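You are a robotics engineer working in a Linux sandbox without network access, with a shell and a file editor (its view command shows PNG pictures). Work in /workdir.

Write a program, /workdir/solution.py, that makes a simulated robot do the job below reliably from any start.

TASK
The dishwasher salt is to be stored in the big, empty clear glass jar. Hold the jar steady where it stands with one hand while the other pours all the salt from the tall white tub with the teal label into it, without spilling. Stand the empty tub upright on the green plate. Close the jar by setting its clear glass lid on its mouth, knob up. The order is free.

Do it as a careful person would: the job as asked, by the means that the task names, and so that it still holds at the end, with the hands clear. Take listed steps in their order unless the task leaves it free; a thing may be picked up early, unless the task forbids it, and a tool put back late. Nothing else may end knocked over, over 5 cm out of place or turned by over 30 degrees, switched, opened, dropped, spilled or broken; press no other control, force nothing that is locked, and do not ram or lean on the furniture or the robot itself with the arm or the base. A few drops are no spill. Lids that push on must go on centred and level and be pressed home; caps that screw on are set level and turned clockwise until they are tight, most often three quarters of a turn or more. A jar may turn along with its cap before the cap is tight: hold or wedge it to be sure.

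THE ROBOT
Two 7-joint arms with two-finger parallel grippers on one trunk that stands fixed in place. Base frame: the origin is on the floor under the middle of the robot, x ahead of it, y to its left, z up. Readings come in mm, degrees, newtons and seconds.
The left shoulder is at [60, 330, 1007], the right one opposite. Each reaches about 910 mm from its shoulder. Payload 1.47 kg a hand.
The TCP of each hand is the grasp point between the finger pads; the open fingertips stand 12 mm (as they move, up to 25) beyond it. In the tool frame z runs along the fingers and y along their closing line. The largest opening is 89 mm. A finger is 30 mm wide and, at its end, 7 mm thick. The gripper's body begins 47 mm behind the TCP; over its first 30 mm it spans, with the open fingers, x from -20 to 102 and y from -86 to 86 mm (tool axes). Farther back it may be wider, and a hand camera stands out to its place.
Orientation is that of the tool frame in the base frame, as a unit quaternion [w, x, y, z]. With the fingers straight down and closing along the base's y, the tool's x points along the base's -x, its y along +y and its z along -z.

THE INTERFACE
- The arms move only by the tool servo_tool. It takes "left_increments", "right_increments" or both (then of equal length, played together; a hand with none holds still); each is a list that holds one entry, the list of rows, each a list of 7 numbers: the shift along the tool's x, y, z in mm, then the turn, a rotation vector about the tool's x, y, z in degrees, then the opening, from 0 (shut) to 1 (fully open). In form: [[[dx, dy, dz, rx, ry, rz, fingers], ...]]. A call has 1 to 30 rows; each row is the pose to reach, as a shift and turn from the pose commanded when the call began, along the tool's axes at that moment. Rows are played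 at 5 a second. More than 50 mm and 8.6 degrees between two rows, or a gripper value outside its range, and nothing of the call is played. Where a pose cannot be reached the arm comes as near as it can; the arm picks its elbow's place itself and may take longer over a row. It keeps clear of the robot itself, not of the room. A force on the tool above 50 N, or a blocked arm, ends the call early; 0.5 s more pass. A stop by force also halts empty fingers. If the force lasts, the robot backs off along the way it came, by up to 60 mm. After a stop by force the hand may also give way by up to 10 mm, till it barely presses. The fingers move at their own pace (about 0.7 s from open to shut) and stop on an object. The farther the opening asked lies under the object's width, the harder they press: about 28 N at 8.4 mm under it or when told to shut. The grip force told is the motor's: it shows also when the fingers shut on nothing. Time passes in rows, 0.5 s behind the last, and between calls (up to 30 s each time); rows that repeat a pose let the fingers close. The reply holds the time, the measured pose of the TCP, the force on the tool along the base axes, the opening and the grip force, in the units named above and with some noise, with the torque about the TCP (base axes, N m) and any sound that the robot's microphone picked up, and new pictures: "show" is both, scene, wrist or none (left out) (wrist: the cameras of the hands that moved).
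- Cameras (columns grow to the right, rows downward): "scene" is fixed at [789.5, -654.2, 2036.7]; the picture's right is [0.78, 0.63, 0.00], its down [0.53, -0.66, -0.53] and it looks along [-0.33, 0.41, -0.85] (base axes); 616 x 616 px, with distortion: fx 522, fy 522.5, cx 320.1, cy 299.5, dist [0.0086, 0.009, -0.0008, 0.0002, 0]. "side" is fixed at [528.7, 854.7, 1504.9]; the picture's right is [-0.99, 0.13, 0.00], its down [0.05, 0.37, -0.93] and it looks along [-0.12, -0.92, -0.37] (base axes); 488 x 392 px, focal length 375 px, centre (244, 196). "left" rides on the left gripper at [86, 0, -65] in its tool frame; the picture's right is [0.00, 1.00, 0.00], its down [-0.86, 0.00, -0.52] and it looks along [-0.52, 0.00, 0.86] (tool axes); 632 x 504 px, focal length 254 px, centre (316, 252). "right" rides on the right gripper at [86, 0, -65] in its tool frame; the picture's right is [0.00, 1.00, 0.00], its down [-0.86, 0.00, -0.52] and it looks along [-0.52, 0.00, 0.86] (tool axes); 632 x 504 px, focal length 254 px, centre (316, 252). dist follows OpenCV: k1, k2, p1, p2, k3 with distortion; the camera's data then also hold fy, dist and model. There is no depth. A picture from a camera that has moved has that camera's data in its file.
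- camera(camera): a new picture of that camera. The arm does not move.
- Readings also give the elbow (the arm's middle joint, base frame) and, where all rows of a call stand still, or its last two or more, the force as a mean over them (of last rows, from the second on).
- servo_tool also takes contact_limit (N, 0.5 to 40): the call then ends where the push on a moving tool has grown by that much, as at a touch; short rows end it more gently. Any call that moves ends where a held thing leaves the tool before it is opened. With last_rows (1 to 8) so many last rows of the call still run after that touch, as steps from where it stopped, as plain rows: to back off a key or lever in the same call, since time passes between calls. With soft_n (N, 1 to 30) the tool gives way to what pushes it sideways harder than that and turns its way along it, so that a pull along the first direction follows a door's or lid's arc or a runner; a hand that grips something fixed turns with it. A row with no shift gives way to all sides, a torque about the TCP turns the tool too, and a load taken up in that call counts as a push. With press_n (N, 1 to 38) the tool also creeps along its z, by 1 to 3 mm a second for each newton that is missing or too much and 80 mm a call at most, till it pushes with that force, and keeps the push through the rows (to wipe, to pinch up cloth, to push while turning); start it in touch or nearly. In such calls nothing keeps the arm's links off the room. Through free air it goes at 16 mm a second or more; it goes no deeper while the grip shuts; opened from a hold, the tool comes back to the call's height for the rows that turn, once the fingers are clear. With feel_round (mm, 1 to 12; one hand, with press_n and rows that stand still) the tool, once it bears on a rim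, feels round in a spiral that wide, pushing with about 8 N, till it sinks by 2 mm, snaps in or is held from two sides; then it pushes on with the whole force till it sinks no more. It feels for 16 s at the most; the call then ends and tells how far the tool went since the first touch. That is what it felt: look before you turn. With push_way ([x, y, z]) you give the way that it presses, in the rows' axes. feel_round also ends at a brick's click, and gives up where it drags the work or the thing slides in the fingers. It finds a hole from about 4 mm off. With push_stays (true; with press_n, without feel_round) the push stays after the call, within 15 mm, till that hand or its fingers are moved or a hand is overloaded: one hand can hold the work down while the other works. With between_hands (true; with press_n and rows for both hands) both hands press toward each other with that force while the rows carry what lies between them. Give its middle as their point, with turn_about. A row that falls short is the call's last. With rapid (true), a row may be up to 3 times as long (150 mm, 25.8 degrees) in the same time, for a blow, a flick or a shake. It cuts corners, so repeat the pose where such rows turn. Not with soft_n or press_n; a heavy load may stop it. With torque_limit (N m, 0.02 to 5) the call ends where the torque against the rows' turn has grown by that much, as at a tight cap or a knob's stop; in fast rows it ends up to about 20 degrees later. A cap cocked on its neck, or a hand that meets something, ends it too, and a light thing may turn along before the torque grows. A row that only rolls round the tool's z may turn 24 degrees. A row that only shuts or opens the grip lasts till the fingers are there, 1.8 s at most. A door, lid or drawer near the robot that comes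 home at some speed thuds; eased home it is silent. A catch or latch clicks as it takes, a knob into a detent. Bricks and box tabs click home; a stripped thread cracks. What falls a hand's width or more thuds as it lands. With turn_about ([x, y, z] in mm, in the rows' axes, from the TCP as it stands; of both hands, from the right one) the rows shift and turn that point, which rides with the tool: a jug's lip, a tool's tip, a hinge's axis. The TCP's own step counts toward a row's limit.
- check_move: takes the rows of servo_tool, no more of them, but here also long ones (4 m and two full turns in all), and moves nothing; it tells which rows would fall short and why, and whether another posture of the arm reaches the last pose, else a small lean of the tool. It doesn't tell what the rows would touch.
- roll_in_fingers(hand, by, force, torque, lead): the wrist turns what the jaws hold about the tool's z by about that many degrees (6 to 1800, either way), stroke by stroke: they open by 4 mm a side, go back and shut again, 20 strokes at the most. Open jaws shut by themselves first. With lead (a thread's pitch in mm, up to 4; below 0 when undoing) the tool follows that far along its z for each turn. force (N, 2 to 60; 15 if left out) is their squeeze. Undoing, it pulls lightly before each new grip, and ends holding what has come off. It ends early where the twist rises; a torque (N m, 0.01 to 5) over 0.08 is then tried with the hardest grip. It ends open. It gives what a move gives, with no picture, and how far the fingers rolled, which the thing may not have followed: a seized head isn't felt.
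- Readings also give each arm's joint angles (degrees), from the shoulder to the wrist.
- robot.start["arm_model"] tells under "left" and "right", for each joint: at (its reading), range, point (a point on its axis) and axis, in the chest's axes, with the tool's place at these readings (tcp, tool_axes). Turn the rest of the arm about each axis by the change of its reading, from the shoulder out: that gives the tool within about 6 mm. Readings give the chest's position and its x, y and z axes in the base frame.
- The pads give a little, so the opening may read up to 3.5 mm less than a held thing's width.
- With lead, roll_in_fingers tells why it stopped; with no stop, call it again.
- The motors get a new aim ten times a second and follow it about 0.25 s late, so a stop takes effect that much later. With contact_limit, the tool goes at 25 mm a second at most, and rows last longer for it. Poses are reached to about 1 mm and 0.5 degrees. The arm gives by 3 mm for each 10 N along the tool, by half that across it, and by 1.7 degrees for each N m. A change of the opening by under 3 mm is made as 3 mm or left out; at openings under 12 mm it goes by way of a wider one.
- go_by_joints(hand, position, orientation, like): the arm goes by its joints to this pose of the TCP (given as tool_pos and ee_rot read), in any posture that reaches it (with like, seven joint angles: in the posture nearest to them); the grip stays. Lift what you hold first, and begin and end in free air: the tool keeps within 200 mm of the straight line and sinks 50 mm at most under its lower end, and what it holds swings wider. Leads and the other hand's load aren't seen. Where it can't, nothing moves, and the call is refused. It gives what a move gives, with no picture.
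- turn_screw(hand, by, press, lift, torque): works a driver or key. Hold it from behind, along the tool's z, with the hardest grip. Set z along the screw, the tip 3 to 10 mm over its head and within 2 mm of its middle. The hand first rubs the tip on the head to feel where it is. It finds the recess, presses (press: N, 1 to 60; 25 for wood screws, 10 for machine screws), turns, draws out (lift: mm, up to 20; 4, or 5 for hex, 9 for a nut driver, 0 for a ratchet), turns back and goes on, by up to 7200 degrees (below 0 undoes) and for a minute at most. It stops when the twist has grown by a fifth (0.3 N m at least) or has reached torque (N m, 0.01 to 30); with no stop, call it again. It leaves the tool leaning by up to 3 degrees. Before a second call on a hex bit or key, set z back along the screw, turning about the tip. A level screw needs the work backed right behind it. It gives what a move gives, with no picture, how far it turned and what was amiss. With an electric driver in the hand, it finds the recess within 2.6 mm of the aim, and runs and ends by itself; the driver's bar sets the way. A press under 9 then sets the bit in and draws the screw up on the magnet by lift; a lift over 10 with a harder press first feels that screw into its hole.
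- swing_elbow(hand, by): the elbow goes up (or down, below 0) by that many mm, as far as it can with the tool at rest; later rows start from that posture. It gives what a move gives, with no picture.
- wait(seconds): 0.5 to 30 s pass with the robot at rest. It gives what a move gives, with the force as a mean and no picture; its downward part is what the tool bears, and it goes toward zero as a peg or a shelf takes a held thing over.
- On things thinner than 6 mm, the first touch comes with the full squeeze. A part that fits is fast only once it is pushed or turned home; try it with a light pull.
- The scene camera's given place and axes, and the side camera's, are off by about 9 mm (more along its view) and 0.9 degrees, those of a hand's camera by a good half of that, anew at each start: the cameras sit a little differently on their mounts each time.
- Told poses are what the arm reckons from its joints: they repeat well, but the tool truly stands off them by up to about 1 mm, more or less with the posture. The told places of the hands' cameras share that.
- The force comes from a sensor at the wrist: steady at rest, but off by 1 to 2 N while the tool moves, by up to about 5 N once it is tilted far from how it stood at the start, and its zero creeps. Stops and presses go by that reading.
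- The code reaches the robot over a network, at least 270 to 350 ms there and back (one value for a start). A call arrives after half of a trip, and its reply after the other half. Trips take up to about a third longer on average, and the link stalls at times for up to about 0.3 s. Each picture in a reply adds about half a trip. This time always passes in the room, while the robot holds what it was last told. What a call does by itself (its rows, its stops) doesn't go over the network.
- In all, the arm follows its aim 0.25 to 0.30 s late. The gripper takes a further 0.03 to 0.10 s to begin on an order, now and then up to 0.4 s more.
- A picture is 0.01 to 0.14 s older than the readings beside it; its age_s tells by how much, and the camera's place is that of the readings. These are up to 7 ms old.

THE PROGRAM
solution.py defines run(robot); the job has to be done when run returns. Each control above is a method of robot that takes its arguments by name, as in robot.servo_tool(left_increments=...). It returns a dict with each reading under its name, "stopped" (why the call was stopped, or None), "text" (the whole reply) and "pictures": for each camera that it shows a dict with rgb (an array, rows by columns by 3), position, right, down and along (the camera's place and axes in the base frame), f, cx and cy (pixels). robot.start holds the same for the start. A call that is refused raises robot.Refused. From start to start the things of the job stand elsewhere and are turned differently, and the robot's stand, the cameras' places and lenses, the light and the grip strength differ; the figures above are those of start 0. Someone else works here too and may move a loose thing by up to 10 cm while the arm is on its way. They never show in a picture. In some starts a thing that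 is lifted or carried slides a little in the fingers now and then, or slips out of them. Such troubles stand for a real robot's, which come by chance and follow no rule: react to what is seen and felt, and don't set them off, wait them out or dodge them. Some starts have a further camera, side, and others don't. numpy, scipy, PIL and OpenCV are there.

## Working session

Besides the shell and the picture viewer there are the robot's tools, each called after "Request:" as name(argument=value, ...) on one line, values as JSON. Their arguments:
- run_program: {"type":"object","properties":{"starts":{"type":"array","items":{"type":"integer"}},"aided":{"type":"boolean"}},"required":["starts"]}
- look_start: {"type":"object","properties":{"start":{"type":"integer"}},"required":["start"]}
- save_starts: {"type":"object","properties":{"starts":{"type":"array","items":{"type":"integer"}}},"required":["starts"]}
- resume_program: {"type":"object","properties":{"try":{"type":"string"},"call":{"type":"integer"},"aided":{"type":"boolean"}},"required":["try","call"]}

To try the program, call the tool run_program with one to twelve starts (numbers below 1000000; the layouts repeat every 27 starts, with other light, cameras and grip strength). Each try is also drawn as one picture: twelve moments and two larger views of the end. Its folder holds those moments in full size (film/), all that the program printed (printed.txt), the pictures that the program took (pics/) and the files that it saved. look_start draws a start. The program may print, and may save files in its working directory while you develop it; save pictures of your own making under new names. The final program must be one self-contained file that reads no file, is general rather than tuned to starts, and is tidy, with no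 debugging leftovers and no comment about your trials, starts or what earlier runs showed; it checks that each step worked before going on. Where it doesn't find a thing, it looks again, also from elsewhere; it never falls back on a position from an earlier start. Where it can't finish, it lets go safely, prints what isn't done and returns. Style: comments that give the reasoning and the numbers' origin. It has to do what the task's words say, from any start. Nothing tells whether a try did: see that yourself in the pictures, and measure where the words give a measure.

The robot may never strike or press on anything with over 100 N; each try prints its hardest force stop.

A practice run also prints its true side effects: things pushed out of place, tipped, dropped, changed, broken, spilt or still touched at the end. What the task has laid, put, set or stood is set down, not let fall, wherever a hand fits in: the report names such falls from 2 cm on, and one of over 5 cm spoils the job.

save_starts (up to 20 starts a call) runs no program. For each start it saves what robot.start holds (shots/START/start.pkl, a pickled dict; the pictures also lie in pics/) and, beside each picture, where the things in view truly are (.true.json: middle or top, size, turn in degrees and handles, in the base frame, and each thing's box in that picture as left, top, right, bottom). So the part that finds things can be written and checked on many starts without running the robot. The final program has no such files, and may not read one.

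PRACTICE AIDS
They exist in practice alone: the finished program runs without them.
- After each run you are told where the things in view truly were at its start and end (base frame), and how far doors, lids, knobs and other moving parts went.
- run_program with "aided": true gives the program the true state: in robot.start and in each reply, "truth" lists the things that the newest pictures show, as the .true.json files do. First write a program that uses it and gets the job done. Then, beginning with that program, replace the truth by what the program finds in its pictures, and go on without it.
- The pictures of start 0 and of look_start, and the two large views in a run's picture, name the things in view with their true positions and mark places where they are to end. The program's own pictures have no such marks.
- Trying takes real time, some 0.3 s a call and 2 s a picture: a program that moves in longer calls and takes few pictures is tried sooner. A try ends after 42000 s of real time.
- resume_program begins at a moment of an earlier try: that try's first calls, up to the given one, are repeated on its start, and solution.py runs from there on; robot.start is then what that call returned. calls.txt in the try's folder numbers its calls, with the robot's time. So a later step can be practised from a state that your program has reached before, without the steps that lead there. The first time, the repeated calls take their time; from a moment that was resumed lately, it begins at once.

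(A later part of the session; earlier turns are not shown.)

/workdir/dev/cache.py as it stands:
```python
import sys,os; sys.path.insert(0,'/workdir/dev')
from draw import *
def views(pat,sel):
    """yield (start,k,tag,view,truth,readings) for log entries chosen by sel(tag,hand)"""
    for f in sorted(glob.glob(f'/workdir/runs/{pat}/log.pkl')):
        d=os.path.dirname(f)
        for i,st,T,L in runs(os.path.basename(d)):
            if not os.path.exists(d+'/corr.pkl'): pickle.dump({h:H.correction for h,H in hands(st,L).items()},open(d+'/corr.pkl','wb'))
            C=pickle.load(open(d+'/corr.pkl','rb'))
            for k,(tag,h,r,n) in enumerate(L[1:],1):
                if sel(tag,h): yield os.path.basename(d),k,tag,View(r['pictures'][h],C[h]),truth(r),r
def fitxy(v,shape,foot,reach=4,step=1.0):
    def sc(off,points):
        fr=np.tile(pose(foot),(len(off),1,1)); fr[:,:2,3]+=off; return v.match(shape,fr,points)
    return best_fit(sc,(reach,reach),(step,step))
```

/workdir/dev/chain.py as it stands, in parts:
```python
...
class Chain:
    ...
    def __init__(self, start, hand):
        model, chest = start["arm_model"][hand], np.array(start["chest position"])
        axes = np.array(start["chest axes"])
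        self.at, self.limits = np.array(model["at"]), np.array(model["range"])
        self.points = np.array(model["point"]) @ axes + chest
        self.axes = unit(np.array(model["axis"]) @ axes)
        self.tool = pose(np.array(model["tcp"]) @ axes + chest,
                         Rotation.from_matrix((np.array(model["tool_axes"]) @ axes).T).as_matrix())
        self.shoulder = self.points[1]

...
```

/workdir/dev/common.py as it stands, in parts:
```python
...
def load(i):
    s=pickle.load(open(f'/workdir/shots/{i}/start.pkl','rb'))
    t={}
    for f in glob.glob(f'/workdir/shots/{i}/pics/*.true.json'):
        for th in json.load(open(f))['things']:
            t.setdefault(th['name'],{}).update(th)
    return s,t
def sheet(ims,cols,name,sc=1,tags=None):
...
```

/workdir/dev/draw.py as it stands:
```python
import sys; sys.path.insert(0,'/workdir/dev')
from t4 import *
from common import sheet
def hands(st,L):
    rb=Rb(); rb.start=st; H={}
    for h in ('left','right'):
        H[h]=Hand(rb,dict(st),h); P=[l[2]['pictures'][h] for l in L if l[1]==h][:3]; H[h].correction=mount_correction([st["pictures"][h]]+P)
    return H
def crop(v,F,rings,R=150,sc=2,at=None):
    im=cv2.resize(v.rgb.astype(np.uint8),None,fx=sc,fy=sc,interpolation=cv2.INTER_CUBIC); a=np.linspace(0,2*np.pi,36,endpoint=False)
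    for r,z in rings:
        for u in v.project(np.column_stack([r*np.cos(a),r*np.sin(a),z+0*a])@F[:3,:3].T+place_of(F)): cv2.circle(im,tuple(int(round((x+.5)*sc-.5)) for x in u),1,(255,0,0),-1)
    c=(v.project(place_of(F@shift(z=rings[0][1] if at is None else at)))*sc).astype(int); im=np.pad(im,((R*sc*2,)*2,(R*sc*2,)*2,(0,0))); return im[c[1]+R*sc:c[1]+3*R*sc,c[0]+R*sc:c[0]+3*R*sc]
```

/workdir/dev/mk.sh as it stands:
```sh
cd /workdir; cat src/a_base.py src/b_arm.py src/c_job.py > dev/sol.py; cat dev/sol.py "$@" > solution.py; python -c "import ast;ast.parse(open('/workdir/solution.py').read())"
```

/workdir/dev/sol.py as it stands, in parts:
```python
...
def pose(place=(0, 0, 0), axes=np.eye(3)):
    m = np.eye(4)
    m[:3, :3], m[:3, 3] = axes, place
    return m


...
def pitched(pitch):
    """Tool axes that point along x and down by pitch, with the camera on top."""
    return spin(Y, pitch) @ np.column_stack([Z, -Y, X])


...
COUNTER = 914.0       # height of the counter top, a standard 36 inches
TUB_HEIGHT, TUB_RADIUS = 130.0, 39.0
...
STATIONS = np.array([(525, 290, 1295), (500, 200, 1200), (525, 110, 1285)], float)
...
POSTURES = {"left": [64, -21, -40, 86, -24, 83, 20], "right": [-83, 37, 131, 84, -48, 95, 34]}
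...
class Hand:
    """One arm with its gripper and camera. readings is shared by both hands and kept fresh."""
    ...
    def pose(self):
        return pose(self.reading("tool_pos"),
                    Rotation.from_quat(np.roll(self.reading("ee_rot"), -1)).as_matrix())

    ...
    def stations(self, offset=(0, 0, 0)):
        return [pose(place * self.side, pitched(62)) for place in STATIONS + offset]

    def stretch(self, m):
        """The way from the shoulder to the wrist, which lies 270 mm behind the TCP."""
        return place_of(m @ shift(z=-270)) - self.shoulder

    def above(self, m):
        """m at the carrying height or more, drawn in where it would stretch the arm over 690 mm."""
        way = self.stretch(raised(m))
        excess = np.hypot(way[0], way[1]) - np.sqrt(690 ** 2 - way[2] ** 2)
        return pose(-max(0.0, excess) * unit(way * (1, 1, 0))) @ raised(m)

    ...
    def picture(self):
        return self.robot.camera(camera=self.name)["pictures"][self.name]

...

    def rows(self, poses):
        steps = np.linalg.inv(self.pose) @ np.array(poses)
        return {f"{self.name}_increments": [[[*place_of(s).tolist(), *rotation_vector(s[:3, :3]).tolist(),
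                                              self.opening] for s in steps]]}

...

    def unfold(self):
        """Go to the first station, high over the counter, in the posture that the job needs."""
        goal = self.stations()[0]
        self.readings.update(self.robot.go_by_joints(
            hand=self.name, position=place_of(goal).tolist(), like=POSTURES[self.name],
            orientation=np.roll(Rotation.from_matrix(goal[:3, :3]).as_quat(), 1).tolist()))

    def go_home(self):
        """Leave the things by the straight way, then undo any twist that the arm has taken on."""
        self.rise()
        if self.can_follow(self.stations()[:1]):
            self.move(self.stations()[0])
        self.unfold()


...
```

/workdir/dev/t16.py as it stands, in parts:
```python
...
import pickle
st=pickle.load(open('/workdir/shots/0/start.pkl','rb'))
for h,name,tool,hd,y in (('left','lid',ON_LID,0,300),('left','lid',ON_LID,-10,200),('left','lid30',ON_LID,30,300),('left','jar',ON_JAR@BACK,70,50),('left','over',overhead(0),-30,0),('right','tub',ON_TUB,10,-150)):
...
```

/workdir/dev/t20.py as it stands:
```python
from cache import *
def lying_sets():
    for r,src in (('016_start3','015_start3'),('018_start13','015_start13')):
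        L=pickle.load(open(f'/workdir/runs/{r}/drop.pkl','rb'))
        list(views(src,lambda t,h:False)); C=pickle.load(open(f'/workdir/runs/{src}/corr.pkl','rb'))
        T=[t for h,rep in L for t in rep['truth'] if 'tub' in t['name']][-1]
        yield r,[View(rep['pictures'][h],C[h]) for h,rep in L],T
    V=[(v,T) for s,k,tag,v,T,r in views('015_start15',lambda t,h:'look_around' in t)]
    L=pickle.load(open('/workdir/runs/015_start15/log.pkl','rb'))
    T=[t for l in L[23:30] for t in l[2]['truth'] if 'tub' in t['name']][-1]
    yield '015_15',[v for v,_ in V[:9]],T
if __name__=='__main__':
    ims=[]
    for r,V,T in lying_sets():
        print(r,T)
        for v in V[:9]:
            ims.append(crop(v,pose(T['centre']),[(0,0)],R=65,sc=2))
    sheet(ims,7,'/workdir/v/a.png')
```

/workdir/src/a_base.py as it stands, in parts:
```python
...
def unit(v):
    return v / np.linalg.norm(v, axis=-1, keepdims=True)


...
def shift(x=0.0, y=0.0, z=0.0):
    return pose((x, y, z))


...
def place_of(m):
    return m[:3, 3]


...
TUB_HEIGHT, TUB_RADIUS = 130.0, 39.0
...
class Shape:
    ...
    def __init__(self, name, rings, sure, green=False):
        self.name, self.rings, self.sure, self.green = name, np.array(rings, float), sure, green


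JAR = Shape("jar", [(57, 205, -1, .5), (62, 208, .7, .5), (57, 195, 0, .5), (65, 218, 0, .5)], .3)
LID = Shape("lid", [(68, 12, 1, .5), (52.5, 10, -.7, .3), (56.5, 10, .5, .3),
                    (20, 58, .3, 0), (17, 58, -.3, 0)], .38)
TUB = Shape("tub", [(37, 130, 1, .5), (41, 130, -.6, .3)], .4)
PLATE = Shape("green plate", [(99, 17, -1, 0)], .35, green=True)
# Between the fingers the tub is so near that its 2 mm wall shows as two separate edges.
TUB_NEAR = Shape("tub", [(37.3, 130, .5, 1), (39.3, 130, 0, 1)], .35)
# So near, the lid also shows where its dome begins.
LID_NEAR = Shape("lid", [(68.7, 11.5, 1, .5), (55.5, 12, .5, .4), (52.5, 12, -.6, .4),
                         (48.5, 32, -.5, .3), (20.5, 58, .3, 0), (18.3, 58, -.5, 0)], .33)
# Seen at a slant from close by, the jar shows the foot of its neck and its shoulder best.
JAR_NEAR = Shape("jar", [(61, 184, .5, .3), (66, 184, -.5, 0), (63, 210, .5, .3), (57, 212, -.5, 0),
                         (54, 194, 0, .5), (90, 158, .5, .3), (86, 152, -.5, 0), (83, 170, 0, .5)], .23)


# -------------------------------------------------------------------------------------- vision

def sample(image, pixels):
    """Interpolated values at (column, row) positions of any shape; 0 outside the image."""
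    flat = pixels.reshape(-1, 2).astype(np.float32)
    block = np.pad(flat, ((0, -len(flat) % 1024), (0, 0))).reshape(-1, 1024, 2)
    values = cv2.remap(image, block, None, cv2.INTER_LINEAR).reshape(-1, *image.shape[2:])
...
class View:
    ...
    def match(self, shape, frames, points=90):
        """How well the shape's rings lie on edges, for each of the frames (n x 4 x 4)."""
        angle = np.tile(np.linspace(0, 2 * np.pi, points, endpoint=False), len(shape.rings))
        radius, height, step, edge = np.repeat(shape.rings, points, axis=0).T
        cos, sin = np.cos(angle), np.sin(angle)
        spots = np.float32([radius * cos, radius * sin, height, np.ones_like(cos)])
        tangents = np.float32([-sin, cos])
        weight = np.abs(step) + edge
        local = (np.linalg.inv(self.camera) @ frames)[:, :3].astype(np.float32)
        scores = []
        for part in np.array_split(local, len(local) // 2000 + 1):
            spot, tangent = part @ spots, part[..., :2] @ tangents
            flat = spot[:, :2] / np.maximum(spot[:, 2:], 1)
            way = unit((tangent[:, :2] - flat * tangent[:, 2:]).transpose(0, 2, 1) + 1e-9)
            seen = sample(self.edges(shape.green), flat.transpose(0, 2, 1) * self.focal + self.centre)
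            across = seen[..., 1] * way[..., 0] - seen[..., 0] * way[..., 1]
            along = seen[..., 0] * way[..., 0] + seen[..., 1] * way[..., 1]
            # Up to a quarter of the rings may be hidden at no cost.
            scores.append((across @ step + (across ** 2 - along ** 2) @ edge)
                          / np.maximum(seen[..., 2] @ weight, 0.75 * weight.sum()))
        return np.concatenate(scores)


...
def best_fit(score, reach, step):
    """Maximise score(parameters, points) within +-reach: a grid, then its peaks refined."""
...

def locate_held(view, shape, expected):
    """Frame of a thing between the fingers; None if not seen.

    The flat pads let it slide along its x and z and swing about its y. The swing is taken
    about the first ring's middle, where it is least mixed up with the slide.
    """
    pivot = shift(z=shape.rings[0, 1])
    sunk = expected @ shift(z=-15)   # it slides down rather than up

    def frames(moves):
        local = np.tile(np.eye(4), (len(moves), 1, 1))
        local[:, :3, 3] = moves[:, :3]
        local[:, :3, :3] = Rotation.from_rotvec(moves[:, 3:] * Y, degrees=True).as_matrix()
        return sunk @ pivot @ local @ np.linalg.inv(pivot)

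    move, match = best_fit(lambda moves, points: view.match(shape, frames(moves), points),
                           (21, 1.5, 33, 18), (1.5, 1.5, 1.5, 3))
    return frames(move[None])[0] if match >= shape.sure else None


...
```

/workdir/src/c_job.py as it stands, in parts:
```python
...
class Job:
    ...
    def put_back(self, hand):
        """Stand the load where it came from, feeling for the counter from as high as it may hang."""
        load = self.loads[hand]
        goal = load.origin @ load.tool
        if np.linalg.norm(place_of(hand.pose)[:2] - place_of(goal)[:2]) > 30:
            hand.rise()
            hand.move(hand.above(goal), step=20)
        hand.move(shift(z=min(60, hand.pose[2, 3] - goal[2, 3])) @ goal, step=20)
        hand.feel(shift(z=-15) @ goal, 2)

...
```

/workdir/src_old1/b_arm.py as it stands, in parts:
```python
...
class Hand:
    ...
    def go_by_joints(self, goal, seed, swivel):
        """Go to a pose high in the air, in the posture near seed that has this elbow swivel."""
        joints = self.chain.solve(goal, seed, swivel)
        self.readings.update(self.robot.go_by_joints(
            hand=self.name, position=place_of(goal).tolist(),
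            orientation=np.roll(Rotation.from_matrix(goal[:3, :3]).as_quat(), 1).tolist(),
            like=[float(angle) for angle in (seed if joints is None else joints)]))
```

Request:
run_program(starts=[42,45,53,40,41,43,44,46,47,48,49,50], aided=true)

```text
start 42: the program ran to its end; ended at 201 s after 104 calls; force stops 0; side effects: none; picture: runs/019_start42/film.png
truly, at the start (base frame, mm): glass jar middle [634.0, 9.0, 1024.0], turned -14.0 degrees; softener salt tub middle [696.0, -199.0, 979.0], turned -4.0 degrees; side plate middle [630.0, -490.0, 924.0], turned 22.0 degrees; glass jar lid middle [727.0, 234.0, 948.0], turned -66.0 degrees
truly, at the end (base frame, mm): glass jar middle [635.0, 9.0, 1024.0], turned -13.0 degrees; softener salt tub middle [629.0, -489.0, 985.0], turned -30.0 degrees; side plate middle [630.0, -490.0, 924.0], turned 22.0 degrees; glass jar lid middle [634.0, 9.0, 1156.0], turned -87.0 degrees
truly, parts that move: utensil drawer slides from 0 (shut) to 420 (open) mm: 0 at the start, 0 to 0 on the way, 0 at the end; towel drawer slides from 0 (shut) to 420 (open) mm: 0 at the start, 0 to 0 on the way, 0 at the end
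lid height -0.7
Done.

start 45: the program ran to its end; ended at 241 s after 130 calls; force stops 0; side effects: none; picture: runs/019_start45/film.png
truly, at the start (base frame, mm): glass jar middle [630.0, 50.0, 1024.0], turned -70.0 degrees; softener salt tub middle [642.0, -132.0, 979.0], turned 2.0 degrees; side plate middle [514.0, -310.0, 924.0], turned 90.0 degrees; glass jar lid middle [529.0, 305.0, 948.0], turned 120.0 degrees
truly, at the end (base frame, mm): glass jar middle [631.0, 50.0, 1024.0], turned -69.0 degrees; softener salt tub middle [512.0, -308.0, 985.0], turned -53.0 degrees; side plate middle [514.0, -310.0, 924.0], turned 90.0 degrees; glass jar lid middle [630.0, 50.0, 1156.0], turned 101.0 degrees; mug middle [755.0, -380.0, 961.0], turned -120.0 degrees
truly, parts that move: utensil drawer slides from 0 (shut) to 420 (open) mm: 0 at the start, 0 to 0 on the way, 0 at the end; towel drawer slides from 0 (shut) to 420 (open) mm: 0 at the start, 0 to 0 on the way, 0 at the end
close_jar: the lid has slid too far in the fingers
lid height -1.3
Done.

start 53: the program ran to its end; ended at 276 s after 165 calls; force stops 0; side effects: none; picture: runs/019_start53/film.png
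truly, at the start (base frame, mm): glass jar middle [598.0, 111.0, 1024.0], turned -158.0 degrees; softener salt tub middle [672.0, -97.0, 979.0], turned 160.0 degrees; side plate middle [629.0, -320.0, 924.0], turned -44.0 degrees; glass jar lid middle [602.0, 358.0, 948.0], turned -168.0 degrees
truly, at the end (base frame, mm): glass jar middle [597.0, 112.0, 1024.0], turned -159.0 degrees; softener salt tub middle [627.0, -320.0, 985.0], turned 137.0 degrees; side plate middle [629.0, -320.0, 924.0], turned -44.0 degrees; glass jar lid middle [598.0, 111.0, 1156.0], turned -153.0 degrees
truly, parts that move: utensil drawer slides from 0 (shut) to 420 (open) mm: 0 at the start, 0 to 0 on the way, 0 at the end
close_jar: the left hand did not get where it should: stopped in row 5 (left hand): the held thing left the tool; the commanded pose is now the measured one
close_jar: the left hand did not get where it should: stopped in row 5 (left hand): the held thing left the tool; the commanded pose is now the measured one
lid height -0.6
Done.

start 40: the program ran to its end; ended at 188 s after 102 calls; force stops 0; side effects: none; picture: runs/019_start40/film.png
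truly, at the start (base frame, mm): glass jar middle [518.0, 67.0, 1024.0], turned 66.0 degrees; softener salt tub middle [633.0, -158.0, 979.0], turned 78.0 degrees; side plate middle [512.0, -377.0, 924.0], turned -58.0 degrees; glass jar lid middle [544.0, 286.0, 948.0], turned 174.0 degrees
truly, at the end (base frame, mm): glass jar middle [518.0, 68.0, 1024.0], turned 66.0 degrees; softener salt tub middle [510.0, -375.0, 985.0], turned 26.0 degrees; side plate middle [512.0, -377.0, 924.0], turned -58.0 degrees; glass jar lid middle [517.0, 68.0, 1156.0], turned 149.0 degrees; mug middle [755.0, -380.0, 961.0], turned -120.0 degrees
truly, parts that move: utensil drawer slides from 0 (shut) to 420 (open) mm: 0 at the start, 0 to 0 on the way, 0 at the end; towel drawer slides from 0 (shut) to 420 (open) mm: 0 at the start, 0 to 0 on the way, 0 at the end
lid height -0.8
Done.

start 41: the program ran to its end; ended at 256 s after 134 calls; force stops 0; side effects: none; picture: runs/019_start41/film.png
truly, at the start (base frame, mm): glass jar middle [628.0, 93.0, 1024.0], turned -3.0 degrees; softener salt tub middle [621.0, -142.0, 979.0], turned 40.0 degrees; side plate middle [591.0, -363.0, 924.0], turned -116.0 degrees; glass jar lid middle [676.0, 300.0, 948.0], turned -18.0 degrees
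truly, at the end (base frame, mm): glass jar middle [628.0, 93.0, 1024.0], turned -3.0 degrees; softener salt tub middle [586.0, -362.0, 985.0], turned 7.0 degrees; side plate middle [591.0, -363.0, 924.0], turned -116.0 degrees; glass jar lid middle [628.0, 93.0, 1156.0], turned -45.0 degrees
truly, parts that move: utensil drawer slides from 0 (shut) to 420 (open) mm: 0 at the start, 0 to 0 on the way, 0 at the end; towel drawer slides from 0 (shut) to 420 (open) mm: 0 at the start, 0 to 0 on the way, 0 at the end
close_jar: the lid has slid too far in the fingers
lid height -0.5
Done.

start 43: the program ran to its end; ended at 198 s after 106 calls; force stops 0; side effects: none; picture: runs/019_start43/film.png
truly, at the start (base frame, mm): glass jar middle [481.0, 75.0, 1024.0], turned 97.0 degrees; softener salt tub middle [535.0, -132.0, 979.0], turned -84.0 degrees; side plate middle [526.0, -332.0, 924.0], turned 170.0 degrees; glass jar lid middle [609.0, 295.0, 948.0], turned -83.0 degrees; dish cloth middle [652.0, 532.0, 927.0], its own corners [[572.0, 569.0, 915.0], [585.0, 510.0, 916.0], [719.0, 430.0, 915.0], [728.0, 639.0, 915.0]], 53% lying open
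truly, at the end (base frame, mm): glass jar middle [482.0, 75.0, 1024.0], turned 99.0 degrees; softener salt tub middle [526.0, -332.0, 985.0], turned -106.0 degrees; side plate middle [526.0, -332.0, 924.0], turned 171.0 degrees; glass jar lid middle [486.0, 73.0, 1156.0], turned -110.0 degrees; mug middle [755.0, -380.0, 961.0], turned -120.0 degrees
truly, parts that move: towel drawer slides from 0 (shut) to 420 (open) mm: 0 at the start, 0 to 0 on the way, 0 at the end
lid height -1.0
Done.

start 44: the program ran to its end; ended at 277 s after 148 calls; force stops 0; side effects: none; picture: runs/019_start44/film.png
truly, at the start (base frame, mm): glass jar middle [495.0, 52.0, 1024.0], turned 125.0 degrees; softener salt tub middle [457.0, -140.0, 979.0], turned 168.0 degrees; side plate middle [516.0, -365.0, 924.0], turned -108.0 degrees; glass jar lid middle [504.0, 284.0, 948.0], turned -76.0 degrees; dish cloth middle [652.0, 532.0, 927.0], its own corners [[572.0, 569.0, 915.0], [585.0, 510.0, 916.0], [719.0, 430.0, 915.0], [728.0, 639.0, 915.0]], 53% lying open
truly, at the end (base frame, mm): glass jar middle [495.0, 53.0, 1024.0], turned 125.0 degrees; softener salt tub middle [514.0, -367.0, 985.0], turned 123.0 degrees; side plate middle [516.0, -365.0, 924.0], turned -108.0 degrees; glass jar lid middle [494.0, 53.0, 1156.0], turned -101.0 degrees; mug middle [755.0, -380.0, 961.0], turned -120.0 degrees
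truly, parts that move: utensil drawer slides from 0 (shut) to 420 (open) mm: 0 at the start, 0 to 0 on the way, 0 at the end; towel drawer slides from 0 (shut) to 420 (open) mm: 0 at the start, 0 to 0 on the way, 0 at the end
pour: the tub has slid too far in the fingers
lid height -1.5
Done.

start 46: the program ran to its end; ended at 196 s after 107 calls; force stops 0; side effects: none; picture: runs/019_start46/film.png
truly, at the start (base frame, mm): glass jar middle [526.0, 172.0, 1024.0], turned 91.0 degrees; softener salt tub middle [635.0, -90.0, 979.0], turned -83.0 degrees; side plate middle [527.0, -459.0, 924.0], turned 142.0 degrees; glass jar lid middle [573.0, 362.0, 948.0], turned -105.0 degrees
truly, at the end (base frame, mm): glass jar middle [527.0, 172.0, 1024.0], turned 91.0 degrees; softener salt tub middle [526.0, -457.0, 985.0], turned -149.0 degrees; side plate middle [527.0, -459.0, 924.0], turned 142.0 degrees; glass jar lid middle [526.0, 172.0, 1156.0], turned -138.0 degrees; mug middle [755.0, -330.0, 961.0], turned -120.0 degrees
lid height 0.1
Done.

start 47: the program ran to its end; ended at 216 s after 121 calls; force stops 0; side effects: none; picture: runs/019_start47/film.png
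truly, at the start (base frame, mm): glass jar middle [565.0, 35.0, 1024.0], turned -82.0 degrees; softener salt tub middle [765.0, -246.0, 979.0], turned 179.0 degrees; side plate middle [555.0, -284.0, 924.0], turned -78.0 degrees; glass jar lid middle [687.0, 281.0, 948.0], turned -179.0 degrees; dish cloth middle [702.0, 482.0, 927.0], its own corners [[622.0, 519.0, 915.0], [635.0, 460.0, 916.0], [769.0, 380.0, 915.0], [778.0, 589.0, 915.0]], 53% lying open
truly, at the end (base frame, mm): glass jar middle [564.0, 35.0, 1024.0], turned -83.0 degrees; softener salt tub middle [556.0, -283.0, 985.0], turned 145.0 degrees; side plate middle [555.0, -284.0, 924.0], turned -78.0 degrees; glass jar lid middle [564.0, 36.0, 1156.0], turned 160.0 degrees
truly, parts that move: utensil drawer slides from 0 (shut) to 420 (open) mm: 0 at the start, 0 to 0 on the way, 0 at the end; towel drawer slides from 0 (shut) to 420 (open) mm: 0 at the start, 0 to 0 on the way, 0 at the end
lid height -0.7
Done.

start 48: the program ran to its end; ended at 204 s after 105 calls; force stops 0; side effects: none; picture: runs/019_start48/film.png
truly, at the start (base frame, mm): glass jar middle [561.0, 10.0, 1024.0], turned 23.0 degrees; softener salt tub middle [467.0, -192.0, 979.0], turned -16.0 degrees; side plate middle [515.0, -512.0, 924.0], turned -151.0 degrees; glass jar lid middle [565.0, 248.0, 948.0], turned 145.0 degrees; dish cloth middle [652.0, 482.0, 927.0], its own corners [[572.0, 519.0, 915.0], [585.0, 460.0, 916.0], [719.0, 380.0, 915.0], [728.0, 589.0, 915.0]], 53% lying open
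truly, at the end (base frame, mm): glass jar middle [560.0, 11.0, 1024.0], turned 21.0 degrees; softener salt tub middle [515.0, -509.0, 985.0], turned -41.0 degrees; side plate middle [515.0, -512.0, 924.0], turned -151.0 degrees; glass jar lid middle [560.0, 12.0, 1156.0], turned 128.0 degrees; mug middle [755.0, -430.0, 961.0], turned -120.0 degrees; dish cloth middle [652.0, 482.0, 927.0], its own corners [[572.0, 519.0, 915.0], [585.0, 460.0, 916.0], [719.0, 380.0, 915.0], [728.0, 589.0, 915.0]], 53% lying open
truly, parts that move: utensil drawer slides from 0 (shut) to 420 (open) mm: 0 at the start, 0 to 0 on the way, 0 at the end; towel drawer slides from 0 (shut) to 420 (open) mm: 0 at the start, 0 to 0 on the way, 0 at the end
lid height -0.1
Done.

start 49: the program ran to its end; ended at 225 s after 127 calls; force stops 0; side effects: none; picture: runs/019_start49/film.png
truly, at the start (base frame, mm): glass jar middle [538.0, 123.0, 1024.0], turned -118.0 degrees; softener salt tub middle [536.0, -83.0, 979.0], turned 89.0 degrees; side plate middle [528.0, -321.0, 924.0], turned -63.0 degrees; glass jar lid middle [611.0, 387.0, 948.0], turned -164.0 degrees
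truly, at the end (base frame, mm): glass jar middle [539.0, 123.0, 1024.0], turned -117.0 degrees; softener salt tub middle [528.0, -319.0, 985.0], turned 64.0 degrees; side plate middle [528.0, -321.0, 924.0], turned -63.0 degrees; glass jar lid middle [540.0, 122.0, 1156.0], turned 167.0 degrees; mug middle [755.0, -330.0, 961.0], turned -120.0 degrees
truly, parts that move: towel drawer slides from 0 (shut) to 420 (open) mm: 0 at the start, 0 to 0 on the way, 0 at the end
close_jar: the left hand did not get where it should: stopped in row 4 (left hand): the held thing left the tool; the commanded pose is now the measured one
lid height -2.0
Done.

start 50: the program ran to its end; ended at 203 s after 104 calls; force stops 0; side effects: none; picture: runs/019_start50/film.png
truly, at the start (base frame, mm): glass jar middle [494.0, 111.0, 1024.0], turned 23.0 degrees; softener salt tub middle [616.0, -81.0, 979.0], turned 177.0 degrees; side plate middle [518.0, -287.0, 924.0], turned -3.0 degrees; glass jar lid middle [533.0, 347.0, 948.0], turned 116.0 degrees
truly, at the end (base frame, mm): glass jar middle [493.0, 112.0, 1024.0], turned 21.0 degrees; softener salt tub middle [515.0, -287.0, 985.0], turned 127.0 degrees; side plate middle [518.0, -287.0, 924.0], turned -3.0 degrees; glass jar lid middle [494.0, 111.0, 1156.0], turned 84.0 degrees; mug middle [755.0, -330.0, 961.0], turned -120.0 degrees
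truly, parts that move: utensil drawer slides from 0 (shut) to 420 (open) mm: 0 at the start, 0 to 0 on the way, 0 at the end; towel drawer slides from 0 (shut) to 420 (open) mm: 0 at the start, 0 to 0 on the way, 0 at the end
lid height -2.5
Done.
```

```bash
cd /workdir/dev; cat t19.py; python t19.py '019_*'; grep -h "left the tool" ../runs/019_*/out.txt | grep "^[0-9]" | cut -c1-200
```

```text
from t4 import *
import re
for f in sorted(glob.glob(f'/workdir/runs/{sys.argv[1]}/log.pkl'),key=lambda f:(int(f.split('start')[1].split('/')[0]),f)):
    d=f.split('/')[-2]; L=pickle.load(open(f,'rb')); o=[]; last={}
    for k,(tag,h,r,n) in enumerate(L[1:],1):
        if 'watch' not in tag:
            if 'approach' in tag: last.pop(h,None)
            continue
        G=TUB_GRIP if h=='right' else LID_GRIP; c=truth(r).get(NAMES[G.shape.name])
        if not c: continue
        tool=told_camera(r['pictures'][h])@np.linalg.inv(MOUNT); N=tool@np.linalg.inv(G.tool); p=(np.linalg.inv(N)@np.r_[c['centre'],1])[:3]
        if h in last and np.linalg.norm((p-last[h])[::2])>2.6: o.append((n,f"{G.shape.name}{(p-last[h])[::2].round().astype(int).tolist()}@{n}:{[x for x in tag.split('<') if x in('take','pour','lower','close_jar')][0]} h{c['centre'][2]-(979 if h=='right' else 948):.0f}"))
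        last[h]=p
    for l in open(f.replace('log.pkl','out.txt')):
        m=re.match(r'(\d+) servo_tool (\w+) \S+ (\[.*?\]).*left the tool',l)
        if m: o.append((int(m.group(1)),f"OUT {m.group(2)}@{m.group(1)} z{eval(m.group(3))[2]:.0f}"))
    if o: print(d,' | '.join(x[1] for x in sorted(o)))
019_start41 lid[-1, -9]@90:close_jar h233
019_start44 tub[4, -58]@43:pour h189
019_start45 tub[0, -4]@44:pour h243 | tub[-3, 0]@63:lower h41 | lid[-1, -23]@88:take h5
019_start46 tub[0, -6]@47:pour h235 | tub[2, 3]@55:pour h244
019_start49 OUT left@88 z1074
019_start53 OUT left@89 z1089 | OUT left@124 z1105
88 servo_tool left 163.6 [607.5, 386.5, 1074.1] F [-0.3, 0.6, -0.1] w 0.0 13.8 q [54, -18, -55, 123, -28, 33, 20] play<move<rise<close_jar<attempt stopped in row 4 (left hand): the held thing left the
89 servo_tool left 164.2 [598.2, 356.7, 1088.9] F [0.3, -0.4, 0.8] w 0.0 21.8 q [55, -21, -53, 123, -30, 37, 21] play<move<rise<close_jar<attempt stopped in row 5 (left hand): the held thing left the 
124 servo_tool left 214.1 [654.4, 275.3, 1104.8] F [0.5, 0.3, 0.2] w 0.0 21.3 q [99, -20, -90, 105, -2, 44, -30] play<move<rise<close_jar<attempt stopped in row 5 (left hand): the held thing left the 
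```

```bash
cd /workdir; awk '/^38 /,/^56 /' runs/019_start44/out.txt | cut -c1-210; echo; awk '/^84 /,/^100 /' runs/019_start53/out.txt | cut -c1-210; cd dev; python - <<'E'
from cache import *
ims=[v.rgb.astype(np.uint8) for s,k,tag,v,T,r in views('019_start44',lambda t,h:'watch' in t and h=='right')][:3]
sheet(ims,3,'/workdir/v/a.png')
E
```

```text
38 servo_tool right 72.2 [453.1, -138.5, 976.8] F [0.3, 3.6, 4.2] w 75.2 27.4 q [-81, 21, 135, 151, -96, 76, 132] play<fingers<grip<take<pour<attempt 
39 camera right 16 picture<look<watch<take<pour<attempt
     fit [ 0.6  0.1 13.5 -2.1] 0.87
40 servo_tool right 75.0 [453.3, -138.6, 1006.8] F [1.0, 3.2, 1.1] w 74.8 28.0 q [-82, 26, 138, 150, -94, 79, 127] play<move<take<pour<attempt 
41 camera right 17 picture<look<watch<watch_closely<take<pour
     fit [ 0.  0. 15.  0.] 0.87
42 servo_tool right 79.4 [453.6, -138.7, 1224.2] F [1.3, 3.5, 1.0] w 75.7 28.2 q [-84, 37, 152, 128, -86, 92, 96] play<move<rise<pour<attempt 
43 camera right 18 picture<look<watch<watch_closely<pour<attempt
     fit [ -3.6   2.6 -35.    3.9] 0.43
pour: the tub has slid too far in the fingers
44 servo_tool right 82.9 [454.2, -141.4, 1087.7] F [1.4, 3.2, 1.7] w 75.7 27.5 q [-85, 34, 146, 145, -92, 85, 115] play<move<put_back<recover<attempt 
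45 servo_tool right 89.4 [454.4, -141.7, 1037.5] F [1.1, 3.3, 1.2] w 75.9 27.6 q [-83, 29, 141, 149, -95, 83, 123] play<feel<put_back<recover<attempt stopped in row 28 (right hand): the force on the tool change
46 servo_tool right 90.7 [453.9, -141.7, 1037.6] F [1.1, 3.4, 1.3] w 75.9 27.7 q [-83, 29, 141, 149, -95, 83, 123] play<feel<put_back<recover<attempt stopped in row 2 (right hand): the force on the tool changed
47 servo_tool right 92.6 [454.1, -141.7, 1037.8] F [1.1, 3.4, 4.1] w 88.8 0.0 q [-83, 29, 141, 149, -95, 83, 123] play<fingers<let_go<recover<attempt 
48 servo_tool right 94.9 [400.1, -122.6, 1055.8] F [1.3, 3.4, 4.4] w 88.8 0.0 q [-78, 32, 149, 149, -86, 92, 123] play<move<let_go<recover<attempt 
49 servo_tool right 97.8 [399.5, -122.4, 1223.9] F [1.0, 3.4, 4.2] w 88.8 0.1 q [-79, 37, 158, 131, -83, 101, 100] play<move<rise<let_go<recover<attempt 
50 check_move can_follow<go_home<recover<attempt every row is in reach
51 servo_tool right 100.9 [525.1, -289.4, 1296.5] F [0.2, 2.2, 2.1] w 88.8 0.0 q [-68, 47, 134, 82, -63, 107, 40] play<move<go_home<recover<attempt 
52 go_by_joints right 102.2 [525.3, -290.3, 1294.9] F [0.1, 2.0, 2.0] w 88.8 0.0 q [-83, 36, 131, 84, -47, 95, 34] unfold<go_home<recover<attempt 
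53 servo_tool left 104.2 [513.1, 122.4, 1139.9] F [0.0, -0.5, 0.2] w 30.8 0.2 q [80, -29, -54, 118, 7, 51, 7] play<fingers<let_go<recover<attempt 
54 servo_tool left 106.5 [499.5, 159.8, 1185.5] F [-0.2, -0.8, 0.0] w 30.8 0.1 q [74, -33, -50, 113, 5, 60, 9] play<move<let_go<recover<attempt 
55 servo_tool left 108.0 [499.5, 159.8, 1223.7] F [-0.4, -0.5, 0.5] w 30.8 0.1 q [77, -32, -50, 106, 5, 66, 11] play<move<rise<let_go<recover<attempt 
56 check_move can_follow<go_home<recover<attempt every row is in reach

84 servo_tool left 156.5 [598.8, 357.2, 981.0] F [0.1, -0.1, 1.0] w 66.5 0.0 q [59, -11, -62, 135, -27, 17, 20] play<move<grip<take<close_jar<attempt 
85 servo_tool left 158.5 [599.3, 357.2, 982.8] F [-0.3, -0.7, 4.8] w 37.3 27.5 q [58, -11, -62, 135, -27, 17, 20] play<fingers<grip<take<close_jar<attempt 
86 camera left 31 picture<look<watch<take<close_jar<attempt
     fit [ 0.6 -0.6 15.2  0.4] 0.72
87 servo_tool left 161.6 [598.1, 357.3, 1011.2] F [0.1, -0.5, -1.3] w 37.3 28.4 q [55, -15, -58, 132, -29, 23, 21] play<move<take<close_jar<attempt 
88 camera left 32 picture<look<watch<watch_closely<take<close_jar
     fit [ 0.1  0.  15.1 -0.2] 0.68
89 servo_tool left 164.2 [598.2, 356.7, 1088.9] F [0.3, -0.4, 0.8] w 0.0 21.8 q [55, -21, -53, 123, -30, 37, 21] play<move<rise<close_jar<attempt stopped in row 5 (left hand): the held thing left the tool; the 
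close_jar: the left hand did not get where it should: stopped in row 5 (left hand): the held thing left the tool; the commanded pose is now the measured one
90 check_move can_follow<go_home<recover<attempt every row is in reach
91 go_by_joints right 165.6 [524.9, -289.9, 1295.3] F [-0.3, 0.4, 0.1] w 88.8 0.1 q [-83, 36, 131, 84, -48, 95, 34] unfold<go_home<recover<attempt 
92 servo_tool left 167.9 [598.4, 356.7, 1089.0] F [0.2, -0.4, 0.9] w 67.2 0.0 q [56, -21, -53, 123, -30, 37, 21] play<fingers<let_go<recover<attempt 
93 servo_tool left 169.9 [563.8, 355.3, 1138.2] F [0.3, -0.3, 0.9] w 67.2 0.1 q [50, -29, -43, 122, -33, 48, 23] play<move<let_go<recover<attempt 
94 servo_tool left 172.0 [563.4, 354.7, 1223.7] F [0.3, -0.4, 0.9] w 67.2 0.0 q [53, -27, -41, 107, -28, 61, 19] play<move<rise<let_go<recover<attempt 
95 check_move can_follow<go_home<recover<attempt every row is in reach
96 servo_tool left 174.1 [524.8, 289.9, 1294.9] F [0.3, -0.3, 0.7] w 67.2 0.0 q [56, -19, -36, 87, -20, 82, 17] play<move<go_home<recover<attempt 
97 go_by_joints left 175.3 [525.0, 290.1, 1294.9] F [0.3, -0.3, 0.8] w 67.2 0.1 q [63, -21, -39, 87, -24, 83, 20] unfold<go_home<recover<attempt 
98 servo_tool left 177.5 [562.8, 131.3, 1224.4] F [0.2, 0.1, 0.3] w 67.2 0.0 q [76, -13, -49, 95, -8, 63, -3] play<move<approach<close_jar<attempt 
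99 camera left 33 picture<look<track<approach<close_jar<attempt
     fit [ 0.2 -0.2] 0.68
     locate jar [598.4 110.8 914. ]
100 check_move can_follow<choose<approach<grip<take<close_jar every row is in reach
```

View /workdir/v/a.png

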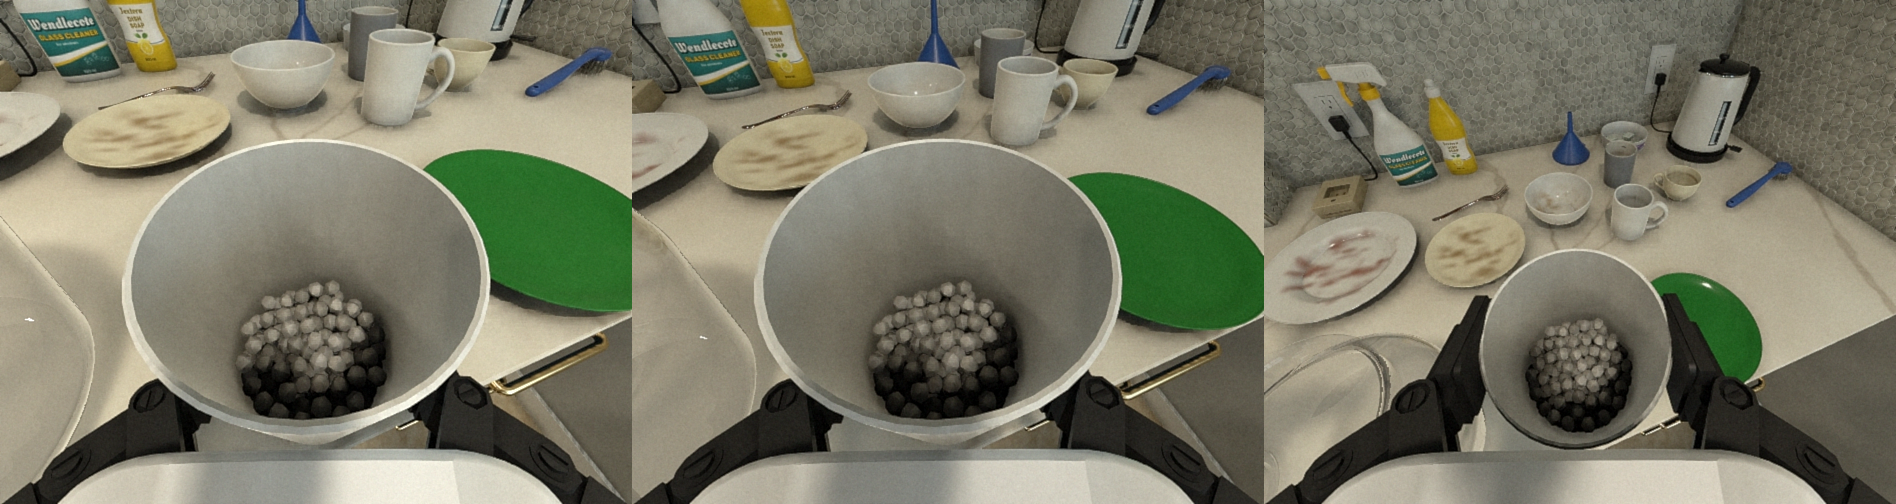

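```bash
cd /workdir; python - <<'E'
import pickle
s=pickle.load(open('/workdir/shots/0/start.pkl','rb'))
print(s['arm_model']['right']['range'])
p='src/a_base.py'; s=open(p).read()
def rep(a,b):
    global s
    assert s.count(a)==1,(s.count(a),a); s=s.replace(a,b)
rep('''        self.name, self.rings, self.sure, self.green = name, np.array(rings, float), sure, green

''','''        self.name, self.rings, self.sure, self.green = name, np.array(rings, float), sure, green

    def outline(self, points):
        """So many spots on each ring, with their tangents and weights."""
        angle = np.tile(np.linspace(0, 2 * np.pi, points, endpoint=False), len(self.rings))
        radius, height, step, edge = np.repeat(self.rings, points, axis=0).T
        cos, sin = np.cos(angle), np.sin(angle)
        return [radius * cos, radius * sin, height], [-sin, cos, 0 * cos], step, edge


class Silhouette(Shape):
    """A cylinder between two rings as seen from its +x side: two half rings and two walls."""

    def outline(self, points):
        (radius, foot), (_, top) = self.rings[:, :2]
        part = np.linspace(0.05, 0.95, points // 2)
        # From 400 mm away the line of sight grazes the tub 84 degrees round from its front.
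        angle = np.radians(84) * np.r_[2 * part - 1, 2 * part - 1, 0 * part + 1, 0 * part - 1]
        height = foot + (top - foot) * np.r_[0 * part, 0 * part + 1, part, part]
        ring = np.arange(len(angle)) < points
        cos, sin = np.cos(angle), np.sin(angle)
        return [radius * cos, radius * sin, height], [-sin * ring, cos * ring, ~ring], 0 * cos, 0 * cos + 1

''')
rep('''        angle = np.tile(np.linspace(0, 2 * np.pi, points, endpoint=False), len(shape.rings))
        radius, height, step, edge = np.repeat(shape.rings, points, axis=0).T
        cos, sin = np.cos(angle), np.sin(angle)
        spots = np.float32([radius * cos, radius * sin, height, np.ones_like(cos)])
        tangents = np.float32([-sin, cos])
''','''        spots, tangents, step, edge = map(np.float32, shape.outline(points))
''')
rep("spot, tangent = part @ spots, part[..., :2] @ tangents","spot, tangent = part[..., :3] @ spots + part[..., 3:], part[..., :3] @ tangents")
rep('''# So near, the lid also''','''TUB_SIDE = Silhouette("tub", [(38.5, 1, 0, 1), (38.5, 130, 0, 1)], .35)
# So near, the lid also''')
rep('''def locate_held(view''','''def locate_lying(views, near, reach):
    """Middle and axis (of either sign) of the tub on its side within reach of near; None if not seen."""
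    def lay(moves):
        heading = np.radians(moves[:, 2])
        return near + moves * (1, 1, 0), np.column_stack([np.cos(heading), np.sin(heading), 0 * heading])

    def score(moves, points):
        middles, axes = lay(moves)
        frames, scores = np.tile(np.eye(4, dtype=np.float32), (len(moves), 1, 1)), []
        for view in views:
            across = unit(np.cross(axes, place_of(view.camera) - middles))
            frames[:, :3] = np.dstack([np.cross(across, axes), across, axes, middles - axes * TUB_HEIGHT / 2])
            scores.append(view.match(TUB_SIDE, frames, points))
        return np.sort(scores, axis=0)[-3:].mean(0)

    move, match = best_fit(score, (*reach, 90), (5, 5, 5))
    print("lying", move, match)
    return [part[0] for part in lay(move[None])] if match >= TUB_SIDE.sure else None


def locate_held(view''')
rep('''    sunk = expected @ shift(z=-15)   # it slides down rather than up''','''    sunk = expected @ shift(z=-24)   # it slides down rather than up''')
rep("(21, 1.5, 33, 18)","(21, 1.5, 42, 18)")
open(p,'w').write(s)
p='src/c_job.py'; s=open(p).read()
rep("min(60, hand.pose","min(80, hand.pose")
open(p,'w').write(s)
E
sh dev/mk.sh dev/hook.py; cd dev; cat > t21.py <<'E'
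from t20 import *
import time
for r,V,T in lying_sets():
    V=V[3:6] if r!='015_15' else V[1:4]
    t=time.process_time(); print(r,T['centre'],locate_lying(V,np.array([600,-275,953.]),(220,425)),time.process_time()-t)
for run in ('019_start40','019_start41','019_start43','019_start47'):
    V=[v for s,k,tag,v,T,r in views(run,lambda t,h:'survey' in t and h=='right')]
    print(run,locate_lying(V,np.array([600,-275,953.]),(220,425)))
E
python t21.py
```

```text
[[-175.0, 175.0], [-116.0, 118.0], [-175.0, 175.0], [-3.0, 181.0], [-175.0, 175.0], [-95.0, 178.0], [-175.0, 175.0]]
lying [-140.    77.5   16. ] 0.7200949
016_start3 [460.0, -197.0, 953.0] [array([ 460. , -197.5,  953. ]), array([0.96, 0.28, 0.  ])] 4.734242761
lying [-156.4   14.    24.4] 0.7598155
018_start13 [444.0, -259.0, 952.0] [array([ 443.6, -261. ,  953. ]), array([0.91, 0.41, 0.  ])] 3.9331813749999993
lying [162.9  21.1  -6.9] 0.55982774
015_15 [762.0, -253.0, 953.0] [array([ 762.9, -253.9,  953. ]), array([ 0.99, -0.12, -0.  ])] 4.415611576
lying [-210.4 -299.4   90.4] 0.37455332
019_start40 [array([ 389.6, -574.4,  953. ]), array([-0.01,  1.  ,  0.  ])]
lying [-89.6 432.4  91. ] 0.4524468
019_start41 [array([510.4, 157.4, 953. ]), array([-0.02,  1.  ,  0.  ])]
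lying [-208.6  364.6   88.4] 0.39708987
019_start43 [array([391.4,  89.6, 953. ]), array([0.03, 1.  , 0.  ])]
lying [-162.5 -278.1  -89.4] 0.3983403
019_start47 [array([ 437.5, -553.1,  953. ]), array([ 0.01, -1.  , -0.  ])]
```

```bash
cd /workdir; python - <<'E'
def rep(a,b):
    global s
    assert s.count(a)==1,(s.count(a),a); s=s.replace(a,b)
p='src/a_base.py'; s=open(p).read()
i=s.index('def locate_lying'); j=s.index('def locate_held')
s=s[:i]+'''def lying(middle, axis, front):
    """Frame of the tub with this middle and axis, its x as near to front as can be; also for many."""
    across = unit(np.cross(axis, front))
    frame = np.zeros(across.shape[:-1] + (4, 4)) + np.eye(4)
    frame[..., :3, :] = np.stack([np.cross(across, axis), across, axis, middle - axis * TUB_HEIGHT / 2], -1)
    return frame


def locate_lying(views):
    """Middle and axis, of either sign, of the tub on its side on the right hand's half; or None."""
    def lay(moves):
        heading = np.radians(moves[..., 3])
        return (moves[..., :3] + (600, -275, COUNTER + TUB_RADIUS + 4),
                np.stack([np.cos(heading), np.sin(heading), 0 * heading], -1))

    def score(moves, points):
        middles, axes = lay(moves)
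        return np.mean([view.match(TUB_SIDE, lying(middles, axes, place_of(view.camera) - middles), points)
                        for view in views], axis=0)

    move, match = best_fit(score, (220, 425, 0, 90), (5, 5, 5, 5))
    return lay(move) if match >= TUB_SIDE.sure else None


'''+s[j:]
rep('(38.5, 130, 0, 1)], .35)','(38.5, 130, 0, 1)], .46)')
open(p,'w').write(s)
p='src/b_arm.py'; s=open(p).read()
i=s.index('    def unfold'); j=s.index('    def go_home')
s=s[:i]+'''    def swing(self, goal):
        """Go by the joints, to the posture nearest to the one that the job needs."""
        self.readings.update(self.robot.go_by_joints(
            hand=self.name, position=place_of(goal).tolist(), like=POSTURES[self.name],
            orientation=np.roll(Rotation.from_matrix(goal[:3, :3]).as_quat(), 1).tolist()))

'''+s[j:]
rep("        self.unfold()","        self.swing(self.stations()[0])")
rep('''    def rows(self, poses):''','''    def pictures(self, offset=(0, 0, 0)):
        """A picture from each station; the hand ends at the first, out of the other's way."""
        pictures = []
        for station in self.stations(offset):
            self.move(station)
            pictures.append(self.picture())
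        self.move(self.stations()[0])
        return pictures

    def rows(self, poses):''')
rep('''        return [pose(place * self.side, pitched(62)) for place in STATIONS + offset]''','''        return [self.above(pose(place * self.side, pitched(62))) for place in STATIONS + offset]''')
open(p,'w').write(s)
E
cd dev; python - <<'E'
from sol import *
class R: start={'chest position':np.array([0,0,1007.])}
h=Hand(R,{},'right')
for off in ((0, 0, 0), (70, -50, -30), (-70, 80, 0)):
    for s in h.stations(off): print(place_of(s),place_of(h.above(s)).round(),np.linalg.norm(h.stretch(s)).round())
E
```

```text
[ 525. -290. 1295.] [ 525. -290. 1295.] 627.0
[ 500. -200. 1200.] [ 500. -200. 1224.] 549.0
[ 525. -110. 1285.] [ 525. -110. 1285.] 655.0
[ 595. -240. 1265.] [ 595. -240. 1265.] 649.0
[ 570. -150. 1170.] [ 570. -150. 1224.] 583.0
[ 595.  -60. 1255.] [ 595.  -60. 1255.] 690.0
[ 455. -370. 1295.] [ 455. -370. 1295.] 592.0
[ 430. -280. 1200.] [ 430. -280. 1224.] 498.0
[ 455. -190. 1285.] [ 455. -190. 1285.] 599.0
```

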